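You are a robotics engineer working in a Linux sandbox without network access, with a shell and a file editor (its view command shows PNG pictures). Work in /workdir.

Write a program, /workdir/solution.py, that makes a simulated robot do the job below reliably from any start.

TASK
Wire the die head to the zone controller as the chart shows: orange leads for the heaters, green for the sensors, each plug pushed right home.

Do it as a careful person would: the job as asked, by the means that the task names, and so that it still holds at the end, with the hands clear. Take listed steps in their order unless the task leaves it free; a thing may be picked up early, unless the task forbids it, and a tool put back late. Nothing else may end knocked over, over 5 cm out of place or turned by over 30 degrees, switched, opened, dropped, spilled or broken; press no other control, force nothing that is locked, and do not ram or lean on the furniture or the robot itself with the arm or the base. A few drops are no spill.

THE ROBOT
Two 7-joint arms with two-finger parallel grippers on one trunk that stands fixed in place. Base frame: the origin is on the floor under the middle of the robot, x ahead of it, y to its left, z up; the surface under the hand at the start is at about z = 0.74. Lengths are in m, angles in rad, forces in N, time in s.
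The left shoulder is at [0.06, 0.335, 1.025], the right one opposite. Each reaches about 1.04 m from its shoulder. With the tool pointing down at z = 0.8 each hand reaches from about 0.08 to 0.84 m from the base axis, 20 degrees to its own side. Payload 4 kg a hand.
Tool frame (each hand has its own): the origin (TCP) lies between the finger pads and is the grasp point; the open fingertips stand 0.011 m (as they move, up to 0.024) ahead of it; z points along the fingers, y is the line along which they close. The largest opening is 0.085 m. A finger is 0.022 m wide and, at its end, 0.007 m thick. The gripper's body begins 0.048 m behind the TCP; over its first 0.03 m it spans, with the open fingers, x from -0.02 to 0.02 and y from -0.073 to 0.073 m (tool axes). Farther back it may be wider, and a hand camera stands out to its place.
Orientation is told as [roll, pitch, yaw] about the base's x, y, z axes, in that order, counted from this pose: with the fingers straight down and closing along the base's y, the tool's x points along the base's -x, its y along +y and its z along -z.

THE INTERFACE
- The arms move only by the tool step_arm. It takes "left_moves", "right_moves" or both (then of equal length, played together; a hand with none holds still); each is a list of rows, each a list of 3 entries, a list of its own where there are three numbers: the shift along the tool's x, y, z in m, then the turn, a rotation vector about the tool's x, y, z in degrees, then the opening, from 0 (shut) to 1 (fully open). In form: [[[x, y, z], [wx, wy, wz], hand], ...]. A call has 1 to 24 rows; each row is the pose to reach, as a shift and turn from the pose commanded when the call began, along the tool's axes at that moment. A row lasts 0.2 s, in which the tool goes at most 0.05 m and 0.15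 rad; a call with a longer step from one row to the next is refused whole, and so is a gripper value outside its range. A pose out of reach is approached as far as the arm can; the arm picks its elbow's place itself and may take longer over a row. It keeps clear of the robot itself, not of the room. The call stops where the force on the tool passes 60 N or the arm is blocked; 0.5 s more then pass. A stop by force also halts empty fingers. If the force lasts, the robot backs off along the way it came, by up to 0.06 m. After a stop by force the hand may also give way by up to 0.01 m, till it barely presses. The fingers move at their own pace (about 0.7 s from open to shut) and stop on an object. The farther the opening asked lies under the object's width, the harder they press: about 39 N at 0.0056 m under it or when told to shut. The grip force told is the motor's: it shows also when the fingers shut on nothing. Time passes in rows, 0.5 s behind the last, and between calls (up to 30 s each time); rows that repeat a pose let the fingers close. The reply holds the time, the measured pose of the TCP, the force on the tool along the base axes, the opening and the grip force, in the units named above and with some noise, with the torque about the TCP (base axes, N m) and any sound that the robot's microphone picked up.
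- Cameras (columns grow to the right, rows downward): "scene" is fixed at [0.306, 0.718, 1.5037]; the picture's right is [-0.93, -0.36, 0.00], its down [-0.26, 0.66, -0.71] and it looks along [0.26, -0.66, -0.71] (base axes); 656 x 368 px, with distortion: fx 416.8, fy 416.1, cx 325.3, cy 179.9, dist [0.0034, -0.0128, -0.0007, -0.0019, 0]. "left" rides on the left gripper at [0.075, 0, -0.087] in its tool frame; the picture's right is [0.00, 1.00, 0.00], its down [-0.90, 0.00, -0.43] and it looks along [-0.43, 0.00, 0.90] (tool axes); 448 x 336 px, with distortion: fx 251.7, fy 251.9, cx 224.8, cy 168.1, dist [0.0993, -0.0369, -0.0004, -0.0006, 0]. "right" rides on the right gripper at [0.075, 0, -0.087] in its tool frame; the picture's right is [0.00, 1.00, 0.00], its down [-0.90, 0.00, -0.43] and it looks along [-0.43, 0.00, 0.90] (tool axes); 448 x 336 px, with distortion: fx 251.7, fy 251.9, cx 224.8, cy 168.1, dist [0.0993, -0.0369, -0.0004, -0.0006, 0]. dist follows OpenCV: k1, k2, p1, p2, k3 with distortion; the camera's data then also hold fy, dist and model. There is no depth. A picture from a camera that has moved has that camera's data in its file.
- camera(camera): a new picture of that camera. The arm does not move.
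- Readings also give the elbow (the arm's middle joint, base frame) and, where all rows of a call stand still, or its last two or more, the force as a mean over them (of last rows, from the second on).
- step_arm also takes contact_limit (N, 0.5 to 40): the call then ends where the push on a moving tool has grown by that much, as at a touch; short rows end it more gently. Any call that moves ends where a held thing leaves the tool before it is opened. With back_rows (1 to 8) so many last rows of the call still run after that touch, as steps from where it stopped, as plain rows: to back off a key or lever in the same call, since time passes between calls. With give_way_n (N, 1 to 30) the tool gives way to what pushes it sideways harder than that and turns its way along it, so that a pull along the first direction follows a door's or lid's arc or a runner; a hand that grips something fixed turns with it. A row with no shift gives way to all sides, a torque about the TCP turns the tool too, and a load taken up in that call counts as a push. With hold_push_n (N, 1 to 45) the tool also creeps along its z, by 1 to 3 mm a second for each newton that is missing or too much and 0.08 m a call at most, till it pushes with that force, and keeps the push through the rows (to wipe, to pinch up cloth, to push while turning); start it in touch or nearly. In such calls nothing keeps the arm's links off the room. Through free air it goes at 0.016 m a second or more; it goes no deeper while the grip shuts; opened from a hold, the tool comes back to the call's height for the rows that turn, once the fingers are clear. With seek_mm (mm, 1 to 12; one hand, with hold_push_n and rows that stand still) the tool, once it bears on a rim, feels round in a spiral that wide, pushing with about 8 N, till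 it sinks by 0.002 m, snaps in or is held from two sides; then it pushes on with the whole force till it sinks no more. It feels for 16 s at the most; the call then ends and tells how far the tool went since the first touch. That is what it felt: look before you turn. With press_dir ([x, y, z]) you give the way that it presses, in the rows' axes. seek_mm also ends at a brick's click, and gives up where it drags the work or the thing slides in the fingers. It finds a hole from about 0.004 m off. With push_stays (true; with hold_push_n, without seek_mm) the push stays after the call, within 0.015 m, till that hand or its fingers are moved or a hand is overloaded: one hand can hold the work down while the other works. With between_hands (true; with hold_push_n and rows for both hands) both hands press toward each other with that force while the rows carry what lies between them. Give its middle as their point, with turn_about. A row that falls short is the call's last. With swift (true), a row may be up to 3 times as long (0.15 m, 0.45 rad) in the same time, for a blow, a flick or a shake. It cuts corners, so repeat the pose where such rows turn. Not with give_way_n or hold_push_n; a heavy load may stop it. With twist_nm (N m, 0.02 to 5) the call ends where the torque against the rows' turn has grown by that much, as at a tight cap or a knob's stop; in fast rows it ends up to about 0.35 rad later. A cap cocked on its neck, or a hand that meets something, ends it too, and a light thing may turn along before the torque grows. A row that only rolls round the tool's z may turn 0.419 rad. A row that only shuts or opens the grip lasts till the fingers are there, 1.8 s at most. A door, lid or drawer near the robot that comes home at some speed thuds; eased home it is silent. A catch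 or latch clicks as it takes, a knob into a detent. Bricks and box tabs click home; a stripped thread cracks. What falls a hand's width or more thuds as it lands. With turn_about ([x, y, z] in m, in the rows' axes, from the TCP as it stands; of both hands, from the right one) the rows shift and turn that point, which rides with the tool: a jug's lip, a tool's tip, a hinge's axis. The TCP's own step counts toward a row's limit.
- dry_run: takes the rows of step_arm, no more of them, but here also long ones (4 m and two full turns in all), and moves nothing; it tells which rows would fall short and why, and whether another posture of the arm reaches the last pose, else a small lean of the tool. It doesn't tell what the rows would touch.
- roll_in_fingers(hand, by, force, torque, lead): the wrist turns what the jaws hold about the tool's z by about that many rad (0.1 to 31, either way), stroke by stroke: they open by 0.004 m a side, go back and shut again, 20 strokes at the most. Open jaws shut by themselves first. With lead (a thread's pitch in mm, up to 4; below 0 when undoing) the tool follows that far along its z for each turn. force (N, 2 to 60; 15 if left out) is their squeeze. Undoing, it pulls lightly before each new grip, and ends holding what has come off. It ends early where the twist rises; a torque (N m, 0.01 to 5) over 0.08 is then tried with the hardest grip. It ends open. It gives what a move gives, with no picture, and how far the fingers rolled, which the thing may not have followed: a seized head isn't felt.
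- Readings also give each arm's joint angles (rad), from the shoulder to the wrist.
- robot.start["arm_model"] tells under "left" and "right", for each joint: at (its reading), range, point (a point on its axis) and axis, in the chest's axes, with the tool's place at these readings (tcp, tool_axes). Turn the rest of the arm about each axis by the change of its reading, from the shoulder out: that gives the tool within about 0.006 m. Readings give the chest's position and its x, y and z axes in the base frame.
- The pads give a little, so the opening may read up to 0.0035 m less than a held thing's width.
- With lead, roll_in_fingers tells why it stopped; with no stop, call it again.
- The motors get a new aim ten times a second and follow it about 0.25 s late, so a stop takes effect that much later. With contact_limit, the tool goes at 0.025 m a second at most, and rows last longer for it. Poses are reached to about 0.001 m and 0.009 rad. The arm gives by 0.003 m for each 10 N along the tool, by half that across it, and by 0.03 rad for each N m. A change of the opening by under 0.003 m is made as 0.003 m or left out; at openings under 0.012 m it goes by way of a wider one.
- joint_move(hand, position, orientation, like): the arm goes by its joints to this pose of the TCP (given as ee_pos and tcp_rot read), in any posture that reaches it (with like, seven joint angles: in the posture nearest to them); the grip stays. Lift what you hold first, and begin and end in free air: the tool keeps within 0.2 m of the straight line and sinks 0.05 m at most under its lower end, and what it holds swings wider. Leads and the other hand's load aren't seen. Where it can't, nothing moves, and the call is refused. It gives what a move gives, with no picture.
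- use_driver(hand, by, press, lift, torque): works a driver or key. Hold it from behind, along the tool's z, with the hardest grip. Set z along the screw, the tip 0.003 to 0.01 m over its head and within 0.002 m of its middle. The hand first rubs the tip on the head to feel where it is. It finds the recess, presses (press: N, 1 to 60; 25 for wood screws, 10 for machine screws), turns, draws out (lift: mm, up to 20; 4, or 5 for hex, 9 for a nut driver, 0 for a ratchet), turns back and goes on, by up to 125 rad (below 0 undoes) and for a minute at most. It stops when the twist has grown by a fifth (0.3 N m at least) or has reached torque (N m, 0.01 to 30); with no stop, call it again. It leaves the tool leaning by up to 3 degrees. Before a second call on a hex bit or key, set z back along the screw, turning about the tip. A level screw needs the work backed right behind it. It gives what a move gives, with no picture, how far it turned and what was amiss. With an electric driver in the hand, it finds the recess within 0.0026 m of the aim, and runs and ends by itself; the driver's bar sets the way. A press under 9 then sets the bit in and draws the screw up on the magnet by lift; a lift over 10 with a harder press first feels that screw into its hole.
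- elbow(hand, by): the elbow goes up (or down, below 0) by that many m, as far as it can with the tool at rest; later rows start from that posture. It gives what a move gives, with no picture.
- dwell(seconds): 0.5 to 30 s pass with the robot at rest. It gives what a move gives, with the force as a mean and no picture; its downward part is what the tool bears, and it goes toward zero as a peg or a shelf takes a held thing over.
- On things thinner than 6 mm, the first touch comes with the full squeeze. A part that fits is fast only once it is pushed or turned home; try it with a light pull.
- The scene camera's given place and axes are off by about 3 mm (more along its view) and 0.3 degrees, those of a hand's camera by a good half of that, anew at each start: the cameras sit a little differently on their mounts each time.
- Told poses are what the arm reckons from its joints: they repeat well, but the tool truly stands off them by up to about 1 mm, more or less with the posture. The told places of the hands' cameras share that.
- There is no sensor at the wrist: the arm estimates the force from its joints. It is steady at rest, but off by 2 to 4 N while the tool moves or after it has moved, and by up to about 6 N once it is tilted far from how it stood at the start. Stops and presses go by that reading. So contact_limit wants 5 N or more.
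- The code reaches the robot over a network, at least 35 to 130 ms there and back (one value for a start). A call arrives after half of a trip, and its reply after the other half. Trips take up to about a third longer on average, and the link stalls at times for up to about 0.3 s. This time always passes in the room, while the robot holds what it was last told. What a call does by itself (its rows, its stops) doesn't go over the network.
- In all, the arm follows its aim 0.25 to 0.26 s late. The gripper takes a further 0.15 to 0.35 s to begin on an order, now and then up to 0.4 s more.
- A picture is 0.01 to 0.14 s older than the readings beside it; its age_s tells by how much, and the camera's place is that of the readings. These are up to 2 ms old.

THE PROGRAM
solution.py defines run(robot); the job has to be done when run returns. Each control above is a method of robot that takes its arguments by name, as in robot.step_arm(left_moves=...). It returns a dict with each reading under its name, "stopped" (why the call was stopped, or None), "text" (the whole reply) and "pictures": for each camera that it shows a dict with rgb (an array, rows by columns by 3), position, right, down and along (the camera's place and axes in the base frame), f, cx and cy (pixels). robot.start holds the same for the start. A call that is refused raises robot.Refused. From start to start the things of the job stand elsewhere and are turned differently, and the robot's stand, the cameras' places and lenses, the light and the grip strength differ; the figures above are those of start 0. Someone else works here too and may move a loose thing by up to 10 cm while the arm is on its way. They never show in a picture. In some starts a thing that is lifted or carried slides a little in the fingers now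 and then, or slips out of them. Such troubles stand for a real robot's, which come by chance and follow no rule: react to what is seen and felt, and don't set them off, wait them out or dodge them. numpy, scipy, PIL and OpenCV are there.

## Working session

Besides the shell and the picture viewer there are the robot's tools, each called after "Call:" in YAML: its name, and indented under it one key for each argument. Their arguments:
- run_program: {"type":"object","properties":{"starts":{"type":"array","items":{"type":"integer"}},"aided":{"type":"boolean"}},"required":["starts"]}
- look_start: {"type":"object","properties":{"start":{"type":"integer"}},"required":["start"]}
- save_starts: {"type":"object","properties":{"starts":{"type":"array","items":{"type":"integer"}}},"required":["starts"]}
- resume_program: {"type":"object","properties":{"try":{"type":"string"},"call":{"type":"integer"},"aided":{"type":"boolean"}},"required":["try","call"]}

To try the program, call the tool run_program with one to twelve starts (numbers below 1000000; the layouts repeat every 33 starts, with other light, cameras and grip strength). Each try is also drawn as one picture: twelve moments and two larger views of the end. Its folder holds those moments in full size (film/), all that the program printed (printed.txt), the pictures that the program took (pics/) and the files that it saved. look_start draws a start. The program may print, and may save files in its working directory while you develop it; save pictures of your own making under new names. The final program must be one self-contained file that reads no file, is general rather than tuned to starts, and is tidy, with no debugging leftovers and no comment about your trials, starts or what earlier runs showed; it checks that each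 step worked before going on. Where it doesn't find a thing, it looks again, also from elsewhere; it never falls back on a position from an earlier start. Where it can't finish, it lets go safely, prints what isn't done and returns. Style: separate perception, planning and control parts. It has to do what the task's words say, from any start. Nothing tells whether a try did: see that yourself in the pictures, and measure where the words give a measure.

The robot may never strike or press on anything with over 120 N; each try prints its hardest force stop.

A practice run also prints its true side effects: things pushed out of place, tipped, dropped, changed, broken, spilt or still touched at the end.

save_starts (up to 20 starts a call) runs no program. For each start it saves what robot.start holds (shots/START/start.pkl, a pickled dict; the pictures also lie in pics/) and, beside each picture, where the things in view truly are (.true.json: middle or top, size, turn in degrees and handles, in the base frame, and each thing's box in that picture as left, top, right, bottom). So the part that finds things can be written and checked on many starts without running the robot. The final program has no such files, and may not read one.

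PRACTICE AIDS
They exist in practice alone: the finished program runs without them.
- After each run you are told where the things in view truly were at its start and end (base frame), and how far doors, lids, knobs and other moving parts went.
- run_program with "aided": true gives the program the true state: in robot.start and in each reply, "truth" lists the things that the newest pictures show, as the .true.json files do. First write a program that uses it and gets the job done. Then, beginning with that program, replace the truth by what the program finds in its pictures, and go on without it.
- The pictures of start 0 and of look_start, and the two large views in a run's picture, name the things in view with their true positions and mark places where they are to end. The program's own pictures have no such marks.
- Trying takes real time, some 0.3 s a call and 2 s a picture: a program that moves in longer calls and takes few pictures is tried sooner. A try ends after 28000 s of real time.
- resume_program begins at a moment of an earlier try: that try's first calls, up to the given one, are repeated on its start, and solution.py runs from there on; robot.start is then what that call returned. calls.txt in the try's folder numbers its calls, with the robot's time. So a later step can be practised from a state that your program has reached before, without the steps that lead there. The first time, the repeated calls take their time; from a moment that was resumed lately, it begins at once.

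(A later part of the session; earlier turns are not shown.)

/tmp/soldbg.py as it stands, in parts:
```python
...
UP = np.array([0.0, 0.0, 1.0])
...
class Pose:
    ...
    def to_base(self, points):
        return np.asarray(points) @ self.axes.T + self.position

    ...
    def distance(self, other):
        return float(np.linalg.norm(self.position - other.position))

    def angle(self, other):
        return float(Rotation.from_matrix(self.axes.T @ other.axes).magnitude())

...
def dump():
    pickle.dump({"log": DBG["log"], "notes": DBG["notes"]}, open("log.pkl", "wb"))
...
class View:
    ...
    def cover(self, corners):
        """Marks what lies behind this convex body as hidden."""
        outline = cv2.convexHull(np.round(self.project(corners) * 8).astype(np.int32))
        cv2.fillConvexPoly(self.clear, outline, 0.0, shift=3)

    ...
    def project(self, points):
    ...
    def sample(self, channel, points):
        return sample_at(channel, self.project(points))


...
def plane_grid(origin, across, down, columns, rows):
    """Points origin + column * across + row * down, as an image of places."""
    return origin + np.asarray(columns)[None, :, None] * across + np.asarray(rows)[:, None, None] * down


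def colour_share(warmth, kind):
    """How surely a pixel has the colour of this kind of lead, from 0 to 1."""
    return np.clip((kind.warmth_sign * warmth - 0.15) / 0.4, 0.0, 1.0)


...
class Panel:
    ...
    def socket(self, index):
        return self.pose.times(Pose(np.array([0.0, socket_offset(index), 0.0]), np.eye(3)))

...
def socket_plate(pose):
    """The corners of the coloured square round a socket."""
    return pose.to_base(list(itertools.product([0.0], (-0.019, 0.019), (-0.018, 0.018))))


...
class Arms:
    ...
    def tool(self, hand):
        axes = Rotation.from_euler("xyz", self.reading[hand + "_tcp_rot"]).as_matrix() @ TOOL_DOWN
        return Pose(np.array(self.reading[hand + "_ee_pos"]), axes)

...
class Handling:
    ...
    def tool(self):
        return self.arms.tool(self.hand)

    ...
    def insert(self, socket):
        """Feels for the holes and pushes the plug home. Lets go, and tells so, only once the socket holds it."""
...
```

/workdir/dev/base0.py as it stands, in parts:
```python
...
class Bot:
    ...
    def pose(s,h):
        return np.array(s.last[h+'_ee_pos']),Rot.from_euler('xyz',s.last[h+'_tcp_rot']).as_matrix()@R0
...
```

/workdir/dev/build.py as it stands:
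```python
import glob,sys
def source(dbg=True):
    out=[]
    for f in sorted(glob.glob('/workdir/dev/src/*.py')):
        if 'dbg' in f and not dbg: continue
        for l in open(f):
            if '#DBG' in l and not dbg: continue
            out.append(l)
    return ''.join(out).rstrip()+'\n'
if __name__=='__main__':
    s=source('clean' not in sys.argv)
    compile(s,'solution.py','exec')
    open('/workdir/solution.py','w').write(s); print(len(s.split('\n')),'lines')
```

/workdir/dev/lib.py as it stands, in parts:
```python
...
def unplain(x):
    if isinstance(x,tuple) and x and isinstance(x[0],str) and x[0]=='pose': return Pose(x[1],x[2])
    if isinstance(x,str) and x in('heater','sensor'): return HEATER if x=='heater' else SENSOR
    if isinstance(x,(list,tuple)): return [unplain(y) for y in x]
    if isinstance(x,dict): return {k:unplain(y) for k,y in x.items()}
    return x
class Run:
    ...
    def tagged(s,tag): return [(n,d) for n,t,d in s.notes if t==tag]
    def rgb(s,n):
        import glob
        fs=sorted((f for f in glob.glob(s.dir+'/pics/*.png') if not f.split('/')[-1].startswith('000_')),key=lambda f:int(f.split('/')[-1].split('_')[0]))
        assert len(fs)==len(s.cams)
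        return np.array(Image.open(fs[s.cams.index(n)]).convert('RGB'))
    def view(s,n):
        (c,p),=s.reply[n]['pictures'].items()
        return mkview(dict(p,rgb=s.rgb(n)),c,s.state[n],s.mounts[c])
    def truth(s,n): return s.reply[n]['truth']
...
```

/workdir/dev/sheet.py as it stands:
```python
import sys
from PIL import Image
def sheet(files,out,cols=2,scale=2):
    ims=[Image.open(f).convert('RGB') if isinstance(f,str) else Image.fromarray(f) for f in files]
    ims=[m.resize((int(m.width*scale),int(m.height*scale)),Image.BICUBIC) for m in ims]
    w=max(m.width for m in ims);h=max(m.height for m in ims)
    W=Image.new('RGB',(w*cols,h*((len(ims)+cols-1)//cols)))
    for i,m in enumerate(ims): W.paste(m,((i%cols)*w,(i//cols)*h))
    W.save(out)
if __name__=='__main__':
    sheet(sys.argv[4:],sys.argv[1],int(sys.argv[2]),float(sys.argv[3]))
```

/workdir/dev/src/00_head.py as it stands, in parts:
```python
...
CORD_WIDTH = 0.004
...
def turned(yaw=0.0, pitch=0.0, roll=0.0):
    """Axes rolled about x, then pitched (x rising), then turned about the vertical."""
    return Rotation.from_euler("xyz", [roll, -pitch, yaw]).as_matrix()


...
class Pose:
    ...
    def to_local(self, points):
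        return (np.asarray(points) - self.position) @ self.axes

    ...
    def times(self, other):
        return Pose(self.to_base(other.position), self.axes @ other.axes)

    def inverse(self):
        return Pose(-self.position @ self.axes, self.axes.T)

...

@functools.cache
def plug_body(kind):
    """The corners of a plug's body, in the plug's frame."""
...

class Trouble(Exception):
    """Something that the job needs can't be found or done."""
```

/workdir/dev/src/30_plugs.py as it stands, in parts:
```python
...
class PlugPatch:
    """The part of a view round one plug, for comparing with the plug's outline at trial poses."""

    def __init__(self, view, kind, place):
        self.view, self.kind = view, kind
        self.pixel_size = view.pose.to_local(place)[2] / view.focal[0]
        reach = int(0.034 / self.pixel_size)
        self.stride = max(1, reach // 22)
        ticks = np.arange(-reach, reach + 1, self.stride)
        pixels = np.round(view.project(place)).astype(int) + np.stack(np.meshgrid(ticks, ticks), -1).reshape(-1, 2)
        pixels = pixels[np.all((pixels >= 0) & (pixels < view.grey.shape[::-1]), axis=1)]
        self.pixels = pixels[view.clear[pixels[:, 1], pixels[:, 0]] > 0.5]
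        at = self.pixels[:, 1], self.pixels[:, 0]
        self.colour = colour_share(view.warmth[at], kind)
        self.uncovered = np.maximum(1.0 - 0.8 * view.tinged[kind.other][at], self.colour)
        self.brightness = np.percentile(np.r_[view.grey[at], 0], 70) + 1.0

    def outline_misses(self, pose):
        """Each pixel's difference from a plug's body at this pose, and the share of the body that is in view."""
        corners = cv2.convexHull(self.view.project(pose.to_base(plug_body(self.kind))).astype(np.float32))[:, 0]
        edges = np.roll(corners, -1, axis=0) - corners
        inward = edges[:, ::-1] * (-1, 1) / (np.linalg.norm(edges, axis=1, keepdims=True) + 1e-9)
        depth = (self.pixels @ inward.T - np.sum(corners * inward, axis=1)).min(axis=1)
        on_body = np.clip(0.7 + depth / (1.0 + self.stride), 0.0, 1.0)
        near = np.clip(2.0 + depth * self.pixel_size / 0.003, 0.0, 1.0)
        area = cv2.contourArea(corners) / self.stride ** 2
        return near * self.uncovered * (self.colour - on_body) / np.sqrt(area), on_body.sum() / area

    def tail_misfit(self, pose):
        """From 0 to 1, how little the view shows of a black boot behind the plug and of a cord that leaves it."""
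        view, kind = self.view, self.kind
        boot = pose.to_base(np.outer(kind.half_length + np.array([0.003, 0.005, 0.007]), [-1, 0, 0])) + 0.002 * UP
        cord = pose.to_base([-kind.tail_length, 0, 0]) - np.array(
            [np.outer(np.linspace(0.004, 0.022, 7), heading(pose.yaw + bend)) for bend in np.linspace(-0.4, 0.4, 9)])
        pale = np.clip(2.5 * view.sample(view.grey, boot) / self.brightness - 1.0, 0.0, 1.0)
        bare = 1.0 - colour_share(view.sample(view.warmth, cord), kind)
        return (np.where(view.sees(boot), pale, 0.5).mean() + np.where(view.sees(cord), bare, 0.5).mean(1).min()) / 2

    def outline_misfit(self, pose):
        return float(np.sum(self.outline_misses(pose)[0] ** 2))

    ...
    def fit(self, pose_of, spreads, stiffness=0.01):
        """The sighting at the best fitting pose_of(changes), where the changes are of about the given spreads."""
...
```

```bash
cd /workdir && python3 - <<'E'
import sys; sys.path.insert(0,'/workdir/dev')
from lib import *
ims=[]
for run,ns in (('009_start14',[593,596,602,628,655]),('009_start19',[493,496]),('009_start2',[121])):
    r=Run(run)
    for n in ns:
        im=r.rgb(n); v=r.view(n); c=v.project(v.tool.to_base([0,0,0.02])).astype(int)
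        ims.append(cv2.resize(im[c[1]-55:c[1]+65,c[0]-50:c[0]+50],None,fx=3,fy=3,interpolation=cv2.INTER_CUBIC))
top=np.vstack([np.hstack(ims[:4]),np.hstack(ims[4:])])
r=Run('009_start2'); v=r.view(r.cams[4]); P=r.panels[0]
g=plane_grid(P.pose.position,-P.pose.axes[:,1],-UP,np.arange(-0.15,0.15,0.00025),np.arange(-0.025,0.025,0.00025))[:,:1200]
im=np.dstack([v.sample(v.rgb[...,k],g) for k in range(3)]).astype(np.uint8)
Image.fromarray(np.vstack([top,im])).save('v/a.png')
print([t for t in r.truth(r.cams[20]) if 'green' in t['name']][:3])
E
```

```text
[{'name': 'green sensor lead', 'centre': [0.433, 0.175, 0.743], 'corners': [[0.557, 0.129, 0.747], [0.559, 0.215, 0.747], [0.34, 0.209, 0.742], [0.344, 0.144, 0.742]], 'top_z': 0.747}, {'name': 'green sensor plug', 'centre': [0.582, 0.215, 0.747], 'size': [0.025, 0.014, 0.051], 'yaw': -91.0, 'tilt': 90, 'foot_top_z': [0.74, 0.754]}, {'name': 'green sensor plug', 'centre': [0.58, 0.129, 0.747], 'size': [0.025, 0.014, 0.051], 'yaw': -91.0, 'tilt': 90, 'foot_top_z': [0.74, 0.754]}]
```

View /workdir/v/a.png

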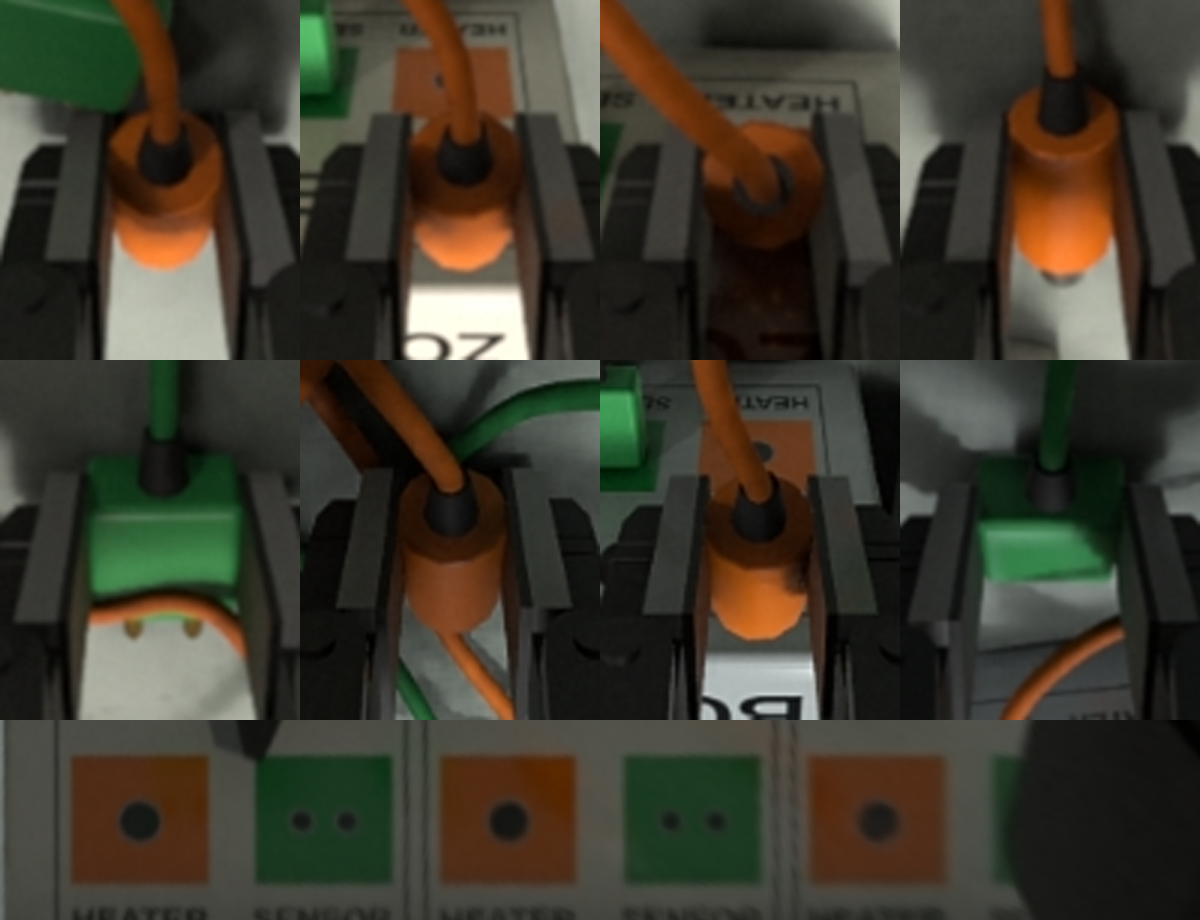

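```bash
cd /workdir && cp -r dev/src dev/src_009 && python3 - <<'E'
import re
p='dev/src/00_head.py'; s=open(p).read()
old=s[s.index('@functools.cache\ndef plug_body'):s.index('class Trouble')]
new='''def round_part(*ends):
    """The corners of a round part that runs along x between these (x, radius)."""
    angles = np.linspace(0, 2 * np.pi, 12, endpoint=False)
    return np.array([(x, radius * np.cos(angle), radius * np.sin(angle)) for x, radius in ends for angle in angles])


@functools.cache
def plug_body(kind):
    """The corners of a plug's body, in the plug's frame."""
    corners = round_part((-1, 1), (1, 1)) if kind.is_round else np.array(list(itertools.product((-1, 1), repeat=3)))
    return corners * (kind.half_length, kind.half_width, kind.half_height)


@functools.cache
def plug_tail(kind):
    """The corners of the black boot behind a plug's body, and those of the first bit of cord."""
    return (round_part((-kind.half_length, 0.0039), (-kind.tail_length, 0.0027)),
            round_part((-kind.tail_length, CORD_WIDTH / 2), (-kind.tail_length - 0.006, CORD_WIDTH / 2)))


'''
s=s.replace(old,new); open(p,'w').write(s)
p='dev/src/30_plugs.py'; s=open(p).read()
old=s[s.index('    def outline_misses'):s.index('    def tail_misfit')]
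new='''    def depth_in(self, corners):
        """How many pixels each pixel lies inside the outline of this convex body, and the outline's area."""
        outline = cv2.convexHull(self.view.project(corners).astype(np.float32))[:, 0]
        edges = np.roll(outline, -1, axis=0) - outline
        inward = edges[:, ::-1] * (-1, 1) / (np.linalg.norm(edges, axis=1, keepdims=True) + 1e-9)
        return (self.pixels @ inward.T - np.sum(outline * inward, axis=1)).min(axis=1), cv2.contourArea(outline)

    def outline_misses(self, pose):
        """Each pixel's difference from a plug at this pose, and the share of its body that is in view."""
        depth, area = self.depth_in(pose.to_base(plug_body(self.kind)))
        area /= self.stride ** 2
        coloured = on_body = np.clip(0.7 + depth / (1.0 + self.stride), 0.0, 1.0)
        if self.with_tail:
            boot, cord = (self.depth_in(pose.to_base(part))[0] for part in plug_tail(self.kind))
            coloured = np.maximum(on_body * np.clip(0.7 - boot / (1.0 + self.stride), 0.0, 1.0),
                                  np.clip(0.7 + cord / (1.0 + self.stride), 0.0, 1.0))
            depth = np.maximum(depth, boot - 0.002 / self.pixel_size)
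        near = np.clip(2.0 + depth * self.pixel_size / 0.003, 0.0, 1.0)
        return near * self.uncovered * (self.colour - coloured) / np.sqrt(area), on_body.sum() / area

'''
s=s.replace(old,new).replace('''def __init__(self, view, kind, place):
        self.view, self.kind = view, kind
        self.pixel_size = view.pose.to_local(place)[2] / view.focal[0]
        reach = int(0.034 / self.pixel_size)
        self.stride = max(1, reach // 22)''','''def __init__(self, view, kind, place, with_tail=False):
        self.view, self.kind, self.with_tail = view, kind, with_tail
        self.pixel_size = view.pose.to_local(place)[2] / view.focal[0]
        reach = int(0.034 / self.pixel_size)
        self.stride = 1 if with_tail else max(1, reach // 22)''')
open(p,'w').write(s)
E
cat > /tmp/h1.py <<'E'
import sys; sys.path.insert(0,'/workdir/dev')
from lib import *
import time
rows=[]
for run in ('009_start2','009_start4','009_start14','009_start19'):
    r=Run(run)
    for n,(kind,held) in r.tagged('held'):
        v=r.view(n); exp=v.tool.times(held)
        for P in r.panels:
            for i in range(6): v.cover(socket_plate(P.socket(i)))
        T=[t for t in r.truth(n) if t['name'].endswith(kind.name+' plug')]
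        t=min(T,key=lambda t:np.linalg.norm(np.array(t['centre'])-exp.position)) if T else None
        if t is None or np.linalg.norm(np.array(t['centre'])-exp.position)>0.03: continue
        t0=time.time()
        patch=PlugPatch(v,kind,exp.position,True)
        f=lambda c: exp.times(Pose(np.array([c[0],0,c[3]]),turned(c[1],c[2])))
        pitch=min(np.arange(-0.5,0.51,0.1),key=lambda p:patch.outline_misfit(f([0,0,p,0])))
        s=patch.fit(lambda c:f(c+[0,0,pitch,0]),np.array([0.005,0.05,0.2,0.001]),0.02)
        loc=exp.inverse().times(s.pose); p=np.degrees(np.arcsin(s.pose.axes[2,0]))
        e=s.pose.to_local(t['centre'])*1000
        rows.append((run[4:],n,kind.name,round(np.degrees(np.arccos(-v.tool.axes[2,2]))),t['tilt'],p,patch.outline_misfit(s.pose),e,loc.position*1000,time.time()-t0))
for k in ('heater','sensor'):
  for lean in (12,22,33):
    R=[x for x in rows if x[2]==k and abs(x[4]-90)<=1 and abs(x[3]-lean)<4]
    if R: print(k,lean,len(R),'pitch %.1f +- %.1f max %.1f'%(np.mean([x[5] for x in R]),np.std([x[5] for x in R]),np.abs([x[5] for x in R]).max()),'misfit %.3f max %.3f'%(np.mean([x[6] for x in R]),max(x[6] for x in R)),np.mean([x[7] for x in R],0).round(1),np.std([x[7] for x in R],0).round(1),np.std([x[8] for x in R],0).round(1),'t %.2f'%np.mean([x[9] for x in R]))
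for x in rows:
    if abs(x[4]-90)>1 or abs(x[5])>6: print(*x[:5],'%.1f %.2f'%x[5:7],x[7].round(1),x[8].round(1))
E
python3 /tmp/h1.py
```

```text
heater 12 41 pitch 3.8 +- 2.7 max 13.4 misfit 0.048 max 0.103 [ 1.  -0.2 -1.8] [1.3 0.4 0.7] [1.  0.  0.5] t 0.10
heater 22 5 pitch 1.1 +- 0.9 max 2.4 misfit 0.058 max 0.111 [ 1.  -0.4 -2. ] [1.8 0.3 1.1] [2.  0.  0.9] t 0.10
sensor 12 30 pitch -1.6 +- 1.0 max 5.0 misfit 0.021 max 0.059 [-0.  -0.1  0.4] [1.1 0.5 0.6] [0.6 0.  0.5] t 0.12
sensor 22 9 pitch -1.3 +- 1.4 max 2.7 misfit 0.035 max 0.090 [-1.3 -0.4  0.1] [2.  0.4 0.7] [1.6 0.  1. ] t 0.12
sensor 33 6 pitch 11.5 +- 19.0 max 44.5 misfit 0.116 max 0.299 [ 3.1 -0.1 -3.2] [6.2 1.1 4. ] [1.6 0.  0.7] t 0.15
start2 152 sensor 14 85 -3.7 0.01 [-3.9 -0.2  0.5] [ 2.3 -0.  -0.6]
start2 180 heater 12 90 6.9 0.01 [-0.5  0.3 -1.5] [-1.6  0.   0.5]
start2 357 heater 12 90 6.4 0.01 [-0.7 -0.  -1.6] [-1.6  0.   0.7]
start2 384 heater 12 90 8.7 0.02 [-1.6 -0.6 -1.2] [0.1 0.  0.4]
start4 125 heater 12 90 6.1 0.04 [ 2.5  0.2 -2.7] [-3.1  0.   1.8]
start4 347 heater 13 92 10.2 0.05 [ 1.1  0.3 -0.9] [-1.3 -0.   1.1]
start14 95 heater 12 91 7.5 0.02 [ 1.  -0.6 -1.7] [-1.6  0.   0.9]
start14 144 heater 12 92 6.4 0.03 [ 1.  -0.5 -2.2] [-2.2  0.   0.9]
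start14 198 heater 23 92 2.0 0.04 [ 1.8 -0.4 -1.4] [-2.1  0.   0.2]
start14 319 sensor 33 90 31.1 0.30 [14.2  2.  -8.7] [-0.8 -0.   1.1]
start14 340 sensor 33 89 44.5 0.25 [ 8.8 -1.3 -8.8] [-2.1  0.   0.1]
start14 431 heater 12 92 5.4 0.17 [ 2.2 -0.3 -3.3] [-2.7  0.   3.1]
start14 455 heater 12 93 2.4 0.16 [ 3.1 -0.1 -2.8] [-3.7  0.   2.7]
start14 458 heater 12 93 14.4 0.02 [ 1.8  0.  -1.4] [-3.7  0.   0.7]
start14 593 heater 12 69 -5.9 0.22 [-1.  -0.2  2.4] [-0.4 -0.   0.5]
start14 596 heater 12 69 5.2 0.07 [ 2.2 -0.7  1.7] [-2.4  0.   1.4]
start14 602 heater 5 35 -47.2 0.07 [-7.2 -0.6  0. ] [-0.4  0.  -0.4]
start14 606 heater 11 44 -38.5 0.02 [-9.9 -3.3 -0.6] [ 0.9  0.  -2.2]
start14 631 heater 12 90 13.4 0.03 [ 3.1 -0.6 -3. ] [-4.4  0.   1. ]
start14 664 sensor 7 87 -0.8 0.01 [-0.4 -0.8 -0.3] [ 2.  -0.  -0.7]
start19 69 heater 12 90 6.3 0.02 [ 0.2  0.3 -0.6] [-1.5 -0.   0.7]
start19 397 heater 12 90 6.1 0.02 [ 0.7 -0.1 -1. ] [-2.1  0.   1.1]
start19 470 heater 12 94 7.6 0.01 [ 1.  -0.3 -2.2] [-1.9  0.   0.4]
start19 493 heater 12 75 -14.4 0.11 [ 2.3 -0.1 -0.3] [-3.1 -0.   4.7]
start19 496 heater 12 75 7.1 0.08 [-0.2 -0.6  2.4] [-1.1  0.   1.3]
start19 501 heater 7 68 -33.4 0.11 [-11.7  -1.8  -5.2] [-3.   0.   1.3]
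```

```bash
cd /workdir && cat > /tmp/h2.py <<'E'
import sys; sys.path.insert(0,'/workdir/dev')
from lib import *
ims=[]
for run,ns in (('009_start14',[593,596,631,458,319,340]),):
    r=Run(run); H=dict(r.tagged('held'))
    for n in ns:
        kind,held=H[n]; v=r.view(n); exp=v.tool.times(held); c=v.project(v.tool.to_base([0,0,0.02])).astype(int)
        t=min([t for t in r.truth(n) if t['name'].endswith(kind.name+' plug')],key=lambda t:np.linalg.norm(np.array(t['centre'])-exp.position))
        tp=Pose(exp.position,turned(exp.yaw,np.radians(t['tilt']-90)))
        col=[]
        for im in (v.rgb,np.dstack([colour_share(v.warmth,kind)*255]*3),np.dstack([np.clip(kind.warmth_sign*v.warmth*128,0,255)]*3)):
            off=c-(33,45); z=3
            im=cv2.resize(np.clip(im,0,255).astype(np.uint8)[off[1]:off[1]+90,off[0]:off[0]+66],None,fx=z,fy=z,interpolation=cv2.INTER_CUBIC)
            for part in (plug_body(kind),*plug_tail(kind)):
                h=cv2.convexHull((((v.project(tp.to_base(part))-off+0.5)*z-0.5)*8).astype(np.int32)); cv2.polylines(im,[h],True,(0,120,255),1,cv2.LINE_AA,3)
            col.append(im)
        ims.append(np.vstack(col))
Image.fromarray(np.hstack(ims)).save('v/a.png')
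E
python3 /tmp/h2.py
```

```text
(no output)
```

View /workdir/v/a.png

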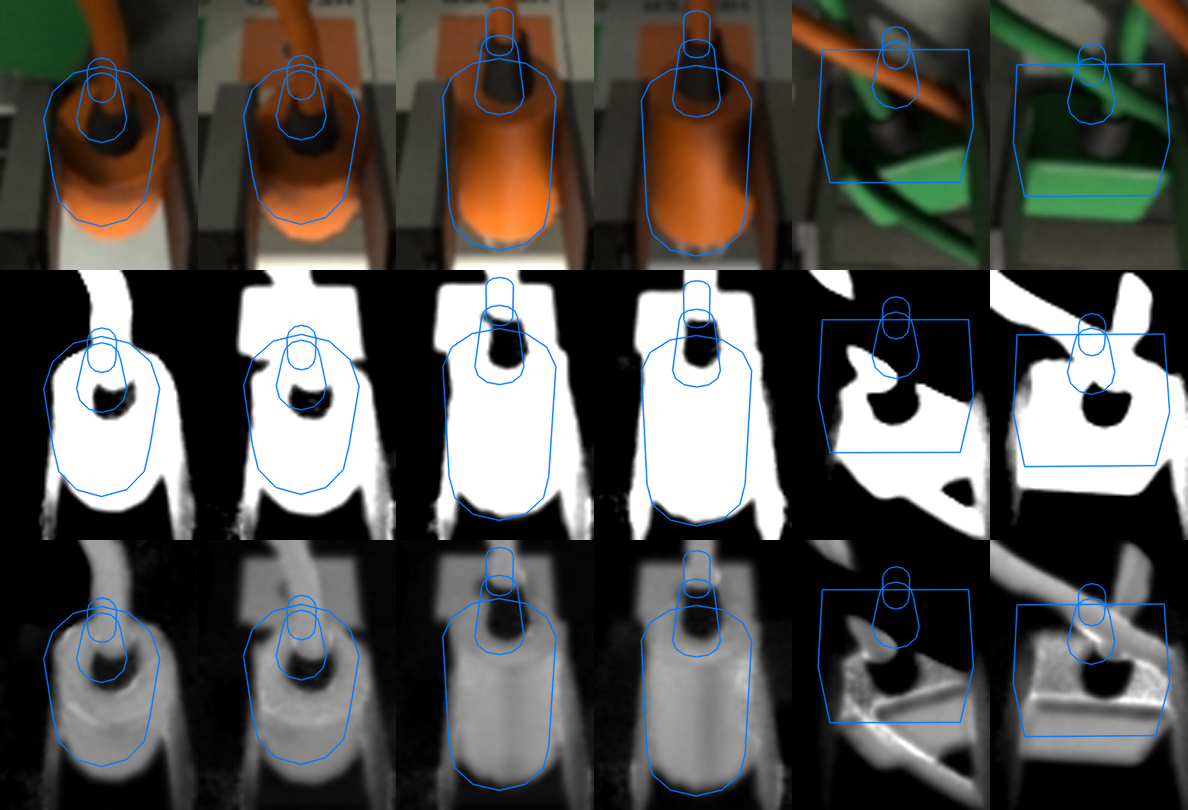

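```bash
cd /workdir && cat > /tmp/h1.py <<'E'
import sys; sys.path.insert(0,'/workdir/dev')
from lib import *
import time
class HeldPatch(PlugPatch):
    def __init__(self,view,kind,place):
        super().__init__(view,kind,place,True)
        off=(self.pixels-view.project(place))*self.pixel_size
        self.strip=np.abs(off[:,0])<0.0065
        self.pixels,self.colour,self.uncovered,self.behind=self.pixels[self.strip],self.colour[self.strip],self.uncovered[self.strip],off[self.strip,1]<0
    def outline_misses(self,pose):
        depths=[self.depth_in(pose.to_base(p))[0] for p in (plug_body(self.kind),*plug_tail(self.kind))]
        body,boot,cord=[np.clip(0.5+(d+e)/2.0,0,1) for d,e in zip(depths,EDGE)]
        exp=np.maximum(np.maximum(body,self.behind*self.colour)*(1-boot),cord)
        near=np.clip(2.0+np.max(depths,0)*self.pixel_size/0.003,0,1)
        return near*self.uncovered*(self.colour-exp)*self.pixel_size/0.018,1.0
EDGE=eval(sys.argv[1])
rows=[]
for run in ('009_start2','009_start4','009_start14','009_start19'):
    r=Run(run)
    for n,(kind,held) in r.tagged('held'):
        v=r.view(n); exp=v.tool.times(held)
        T=[t for t in r.truth(n) if t['name'].endswith(kind.name+' plug')]
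        t=min(T,key=lambda t:np.linalg.norm(np.array(t['centre'])-exp.position)) if T else None
        if t is None or np.linalg.norm(np.array(t['centre'])-exp.position)>0.03: continue
        t0=time.time()
        patch=HeldPatch(v,kind,exp.position)
        f=lambda c: exp.times(Pose(np.array([c[0],c[1],c[3]]),turned(0,c[2])))
        g=min(([x,0,p,0] for p in np.arange(-0.45,0.46,0.15) for x in np.arange(-0.009,0.0091,0.003)),key=lambda c:patch.outline_misfit(f(c))+0.03*abs(c[2])+abs(c[0]))
        s=patch.fit(lambda c:f(c+g),np.array([0.005,0.001,0.2,0.001]),0.02)
        loc=exp.inverse().times(s.pose); p=np.degrees(np.arcsin(s.pose.axes[2,0]))
        e=s.pose.to_local(t['centre'])*1000
        rows.append((run[4:],n,kind.name,round(np.degrees(np.arccos(-v.tool.axes[2,2]))),t['tilt'],p,patch.outline_misfit(s.pose),e,loc.position*1000,time.time()-t0))
for k in ('heater','sensor'):
  for lean in (12,22,33):
    R=[x for x in rows if x[2]==k and abs(x[4]-90)<=1 and abs(x[3]-lean)<4]
    if R: print(k,lean,len(R),'pitch %.1f +- %.1f max %.1f'%(np.mean([x[5] for x in R]),np.std([x[5] for x in R]),np.abs([x[5] for x in R]).max()),'misfit %.3f max %.3f'%(np.mean([x[6] for x in R]),max(x[6] for x in R)),np.mean([x[7] for x in R],0).round(1),np.std([x[7] for x in R],0).round(1),np.mean([x[8] for x in R],0).round(1),np.std([x[8] for x in R],0).round(1),'t %.2f'%np.mean([x[9] for x in R]))
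for x in rows:
    if abs(x[4]-90)>2 or abs(x[5]-x[4]+90)>5: print(*x[:5],'%.1f %.2f'%x[5:7],x[7].round(1),x[8].round(1))
E
python3 /tmp/h1.py "(0.4,-0.4,0.4)" & python3 /tmp/h1.py "(0.8,-0.8,0.8)" | head -5; wait
```

```text
heater 12 41 pitch -1.6 +- 10.6 max 28.3 misfit 0.031 max 0.081 [-3.5 -0.8  0.4] [3.  0.7 1.8] [ 2.5  0.6 -1.6] [3.3 0.7 0.5] t 0.09
heater 22 5 pitch -4.0 +- 11.0 max 25.8 misfit 0.019 max 0.045 [-4.7 -0.7 -1. ] [4.1 0.5 2.7] [ 3.5  0.2 -1. ] [5.1 0.6 0.2] t 0.09
sensor 12 30 pitch -9.1 +- 11.9 max 38.3 misfit 0.031 max 0.098 [-1.7 -0.4 -0.4] [3.5 0.8 1.2] [ 2.1  0.3 -1. ] [3.7 0.8 0.8] t 0.08
sensor 22 9 pitch -4.8 +- 22.9 max 49.9 misfit 0.045 max 0.132 [-5.6 -0.5  0.5] [3.5 0.8 4.7] [ 6.2  0.1 -1.1] [4.7 0.4 0.9] t 0.08
sensor 33 6 pitch -7.6 +- 7.7 max 19.5 misfit 0.063 max 0.214 [-1.7 -0.9 -1.2] [10.6  2.   2. ] [ 6.4  0.6 -0.1] [8.9 0.8 2.3] t 0.08
heater 12 41 pitch 2.2 +- 6.5 max 26.5 misfit 0.040 max 0.101 [-3.6 -0.9  1.5] [2.  0.8 1.3] [ 2.6  0.6 -2.1] [1.9 0.8 0.5] t 0.10
heater 22 5 pitch -2.7 +- 10.7 max 24.0 misfit 0.031 max 0.072 [-6.4 -0.6 -0.1] [4.1 0.4 2.8] [ 5.2  0.1 -1.8] [4.9 0.5 0.2] t 0.09
sensor 12 30 pitch -4.0 +- 7.6 max 27.1 misfit 0.023 max 0.097 [-1.1 -0.7  0.3] [2.6 0.9 1.1] [ 1.4  0.5 -1.3] [2.5 0.9 0.7] t 0.08
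sensor 22 9 pitch -3.8 +- 23.2 max 52.6 misfit 0.047 max 0.158 [-5.7 -0.5  0.5] [3.5 0.8 4.6] [ 6.3  0.1 -1. ] [4.7 0.4 1.2] t 0.07
sensor 33 6 pitch -4.7 +- 5.5 max 16.8 misfit 0.049 max 0.205 [ 2.8 -1.2 -0.8] [3.1 2.  1.7] [2.  0.9 0.9] [4.9 1.  0.5] t 0.09
start2 152 sensor 14 85 1.9 0.16 [-6.7  0.3  2.2] [ 5.5 -0.6 -1.4]
start2 156 sensor 22 91 52.6 0.02 [-10.2  -0.2  11.9] [ 9.9 -0.1  2. ]
start2 180 heater 12 90 5.3 0.04 [-5.   0.1  2.4] [ 3.3  0.2 -3. ]
start2 384 heater 12 90 5.4 0.04 [-5.3 -0.2  1.8] [ 4.2 -0.4 -2.3]
start4 39 sensor 12 90 -26.6 0.10 [-7.6  0.1 -2.5] [ 7.7  0.1 -1.4]
start4 231 sensor 22 90 -26.3 0.06 [-10.7   0.2  -3.5] [12.7  0.1 -1.9]
start4 344 heater 12 90 -26.1 0.10 [-11.4  -0.5  -3. ] [10.9  1.  -2.6]
start4 347 heater 13 92 7.3 0.03 [-3.9 -1.4  3.4] [ 4.2  1.7 -2.6]
start14 65 sensor 12 90 -27.1 0.10 [-7.8 -0.5 -2.8] [ 8.7 -0.  -2.1]
start14 141 heater 12 91 -26.5 0.10 [-10.7  -1.8  -4. ] [10.   1.1 -2.2]
start14 144 heater 12 92 7.9 0.04 [-3.7 -1.6  2.7] [ 3.1  1.1 -3.3]
start14 195 heater 22 90 -24.0 0.07 [-14.7  -1.1  -5.5] [15.   0.5 -2. ]
start14 319 sensor 33 90 -16.8 0.21 [8.6 2.  2.8] [ 6.8 -0.1  0.8]
start14 431 heater 12 92 -24.5 0.14 [-12.   -0.6  -3.7] [12.3  0.2 -1.7]
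start14 455 heater 12 93 -27.2 0.09 [-13.6  -0.9  -3.6] [13.2  0.8 -3. ]
start14 458 heater 12 93 11.5 0.05 [-3.3 -0.9  3.9] [ 2.3  0.9 -3.3]
start14 483 sensor 22 90 -25.4 0.16 [-10.3  -0.7  -4.1] [12.7  0.  -1.8]
start14 593 heater 12 69 -18.8 0.03 [-8.  -2.   2.1] [ 5.8  1.8 -1.6]
start14 596 heater 12 69 -18.2 0.04 [-7.4 -2.   1.8] [ 6.1  1.4 -0.7]
start14 602 heater 5 35 -34.7 0.23 [-17.6  -1.   -2.5] [10.9  0.  -1.4]
start14 606 heater 11 44 -32.6 0.17 [-14.8  -2.3  -3.4] [ 6.6  1.  -1.2]
start14 628 heater 12 90 5.9 0.04 [-3.3 -2.3  3. ] [ 3.   1.6 -3.7]
start14 631 heater 12 90 5.2 0.04 [-3.6 -1.9  2.8] [ 3.1  1.3 -3.7]
start14 664 sensor 7 87 -2.2 0.16 [-1.9 -1.9  2. ] [ 3.6  1.1 -2.8]
start14 685 sensor 12 90 -26.5 0.10 [-8.8 -0.4 -2.7] [ 9.2  0.1 -2.5]
start19 121 sensor 22 91 -29.2 0.06 [-6.1 -0.2 -3. ] [ 8.1  0.  -0.5]
start19 470 heater 12 94 5.2 0.03 [-2.  -0.4  0.4] [ 1.4  0.1 -1.9]
start19 493 heater 12 75 -13.3 0.08 [-5.2 -0.1  2.7] [ 3.5  0.  -0. ]
start19 496 heater 12 75 -12.5 0.04 [-7.7 -1.4  2.3] [ 5.5  0.7 -0.3]
start19 501 heater 7 68 41.8 0.20 [-10.4   0.3  17. ] [ 3.7  0.  -1.5]
```

```bash
cd /workdir && cat > /tmp/h1.py <<'E'
import sys; sys.path.insert(0,'/workdir/dev')
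from lib import *
import time,os
class HeldPatch(PlugPatch):
    def __init__(self,view,kind,place):
        super().__init__(view,kind,place,True)
        off=(self.pixels-view.project(place))*self.pixel_size
        self.strip=np.abs(off[:,0])<0.0065
        self.pixels,self.colour,self.uncovered,self.behind=self.pixels[self.strip],self.colour[self.strip],self.uncovered[self.strip],off[self.strip,1]<0
        self.w=np.clip(kind.warmth_sign*view.warmth[self.pixels[:,1],self.pixels[:,0]],0,1)
        if SOFT: self.colour=np.clip((self.w-SOFT[0])/SOFT[1],0,1)
    def outline_misses(self,pose):
        depths=[self.depth_in(pose.to_base(p))[0] for p in (plug_body(self.kind),*plug_tail(self.kind))]
        body,boot,cord=[np.clip(0.5+(d+e)/2.5,0,1) for d,e in zip(depths,EDGE)]
        exp=np.maximum(np.maximum(body,self.behind*self.colour)*(1-boot),cord)
        near=np.clip(2.0+np.max(depths,0)*self.pixel_size/0.003,0,1)
        return near*self.uncovered*(self.colour-exp)*self.pixel_size/0.018,1.0
EDGE=eval(sys.argv[1]); SOFT=eval(sys.argv[2])
if not os.path.exists('/tmp/held.pkl'):
  D=[]
  for run in ('009_start2','009_start4','009_start14','009_start19'):
    r=Run(run)
    for n,(kind,held) in r.tagged('held'):
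        v=r.view(n); exp=v.tool.times(held)
        T=[t for t in r.truth(n) if t['name'].endswith(kind.name+' plug')]
        t=min(T,key=lambda t:np.linalg.norm(np.array(t['centre'])-exp.position)) if T else None
        if t is None or np.linalg.norm(np.array(t['centre'])-exp.position)>0.03: continue
        v.tinged={k.name:x for k,x in v.tinged.items()}; del v.rgb
        D.append((run,n,kind.name,v,exp,t))
  pickle.dump(D,open('/tmp/held.pkl','wb'))
rows=[]
for run,n,kind,v,exp,t in pickle.load(open('/tmp/held.pkl','rb')):
        kind=unplain(kind); v.tinged={unplain(k):x for k,x in v.tinged.items()}
        t0=time.time()
        patch=HeldPatch(v,kind,exp.position)
        f=lambda c: exp.times(Pose(np.array([c[0],c[1],0]),turned(0,c[2])))
        S=[patch.fit(lambda c:f(c+[0,0,p]),np.array([0.005,0.001,0.2]),0.02) for p in (0,-0.35,0.35)]
        s=min(S,key=lambda s:patch.outline_misfit(s.pose)+0.06*s.pose.angle(exp)+3*s.pose.distance(exp))
        loc=exp.inverse().times(s.pose); p=np.degrees(np.arcsin(s.pose.axes[2,0]))
        e=s.pose.to_local(t['centre'])*1000
        rows.append((run[4:],n,kind.name,round(np.degrees(np.arccos(-v.tool.axes[2,2]))),t['tilt'],p,patch.outline_misfit(s.pose),e,loc.position*1000,time.time()-t0))
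print(EDGE,SOFT)
for k in ('heater','sensor'):
  for lean in (12,22,33):
    R=[x for x in rows if x[2]==k and abs(x[4]-90)<=1 and abs(x[3]-lean)<4]
    if R: print(k,lean,len(R),'pitch %.1f +- %.1f max %.1f'%(np.mean([x[5] for x in R]),np.std([x[5] for x in R]),np.abs([x[5] for x in R]).max()),'misfit %.3f max %.3f'%(np.mean([x[6] for x in R]),max(x[6] for x in R)),np.mean([x[7] for x in R],0).round(1),np.std([x[7] for x in R],0).round(1),'t %.2f'%np.mean([x[9] for x in R]))
if len(sys.argv)>3:
  for x in rows:
    if abs(x[4]-90)>4 or abs(x[5]-x[4]+90)>6: print(*x[:5],'%.1f %.2f'%x[5:7],x[7].round(1),x[8].round(1))
E
python3 /tmp/h1.py "(0.8,-0.8,0.8)" None; (python3 /tmp/h1.py "(0.8,-1.4,1.0)" None >/tmp/o1 & python3 /tmp/h1.py "(0.3,-0.5,0.3)" "(0.15,0.75)" >/tmp/o2; wait; cat /tmp/o1 /tmp/o2)
```

```text
(0.8, -0.8, 0.8) None
heater 12 41 pitch 1.3 +- 0.7 max 3.1 misfit 0.027 max 0.040 [-0.4 -0.9 -0.6] [1.  0.8 0.5] t 0.15
heater 22 5 pitch 1.0 +- 1.1 max 2.4 misfit 0.015 max 0.024 [-0.9 -0.9 -0.8] [0.6 0.8 0.6] t 0.15
sensor 12 30 pitch -2.7 +- 1.3 max 5.5 misfit 0.020 max 0.041 [ 1.2 -0.8 -0.5] [1.  1.  0.4] t 0.13
sensor 22 9 pitch -1.2 +- 2.5 max 4.3 misfit 0.060 max 0.152 [-0.6 -0.9 -0.4] [2.  0.9 1.2] t 0.14
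sensor 33 6 pitch -4.9 +- 6.8 max 19.8 misfit 0.068 max 0.243 [ 2.  -1.   0.5] [5.8 1.8 2.6] t 0.14
(0.8, -1.4, 1.0) None
heater 12 41 pitch 1.3 +- 0.7 max 3.1 misfit 0.017 max 0.028 [-0.4 -0.9 -0.6] [1.  0.8 0.5] t 0.22
heater 22 5 pitch 1.0 +- 1.1 max 2.4 misfit 0.012 max 0.023 [-0.9 -0.9 -0.8] [0.7 0.8 0.6] t 0.21
sensor 12 30 pitch -2.8 +- 1.5 max 5.6 misfit 0.027 max 0.051 [ 1.1 -0.8 -0.5] [1.  1.  0.4] t 0.19
sensor 22 9 pitch -1.3 +- 2.5 max 4.1 misfit 0.075 max 0.166 [-0.7 -0.8 -0.4] [2.  0.9 1.2] t 0.19
sensor 33 6 pitch -4.9 +- 6.8 max 19.8 misfit 0.083 max 0.252 [ 2.  -0.9  0.5] [5.8 1.7 2.6] t 0.16
(0.3, -0.5, 0.3) (0.15, 0.75)
heater 12 41 pitch 1.0 +- 0.7 max 2.5 misfit 0.022 max 0.031 [-0.3 -0.9 -0.6] [1.  0.8 0.5] t 0.23
heater 22 5 pitch 0.8 +- 1.2 max 2.4 misfit 0.012 max 0.022 [-0.9 -0.9 -0.8] [0.7 0.8 0.6] t 0.21
sensor 12 30 pitch -3.0 +- 1.1 max 5.8 misfit 0.017 max 0.038 [ 1.2 -0.8 -0.5] [1.  1.  0.4] t 0.19
sensor 22 9 pitch -1.6 +- 2.3 max 3.7 misfit 0.058 max 0.163 [-0.6 -0.9 -0.4] [1.9 0.9 1.2] t 0.17
sensor 33 6 pitch -5.2 +- 6.7 max 19.7 misfit 0.070 max 0.236 [ 2.  -1.   0.5] [5.7 1.7 2.6] t 0.17
```

```bash
cd /workdir && python3 /tmp/h1.py "(0.8,-1.0,0.8)" None v | tail -n +7
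```

```text
start2 152 sensor 14 85 -7.0 0.16 [-1.9  0.5 -0.4] [ 0.3 -0.8  0. ]
start14 319 sensor 33 90 -19.8 0.24 [14.2  2.   6.2] [ 0.5 -0.   0. ]
start14 593 heater 12 69 -19.9 0.02 [-5.4 -2.   1.2] [3.5 1.8 0. ]
start14 596 heater 12 69 -18.7 0.02 [-6.  -2.1  1.5] [4.8 1.5 0. ]
start14 602 heater 5 35 -34.7 0.24 [-9.7 -0.7 -0.2] [ 2.8 -0.2  0. ]
start14 606 heater 11 44 -28.6 0.20 [-9.4 -1.3 -0.9] [ 0.9  0.  -0. ]
start19 493 heater 12 75 -13.4 0.07 [-5.1 -0.1  2.7] [ 3.4 -0.   0. ]
start19 496 heater 12 75 -13.4 0.03 [-7.1 -1.4  2. ] [4.9 0.8 0. ]
start19 501 heater 7 68 2.9 0.21 [-14.2   0.    4.5] [-1.1  0.3  0. ]
```

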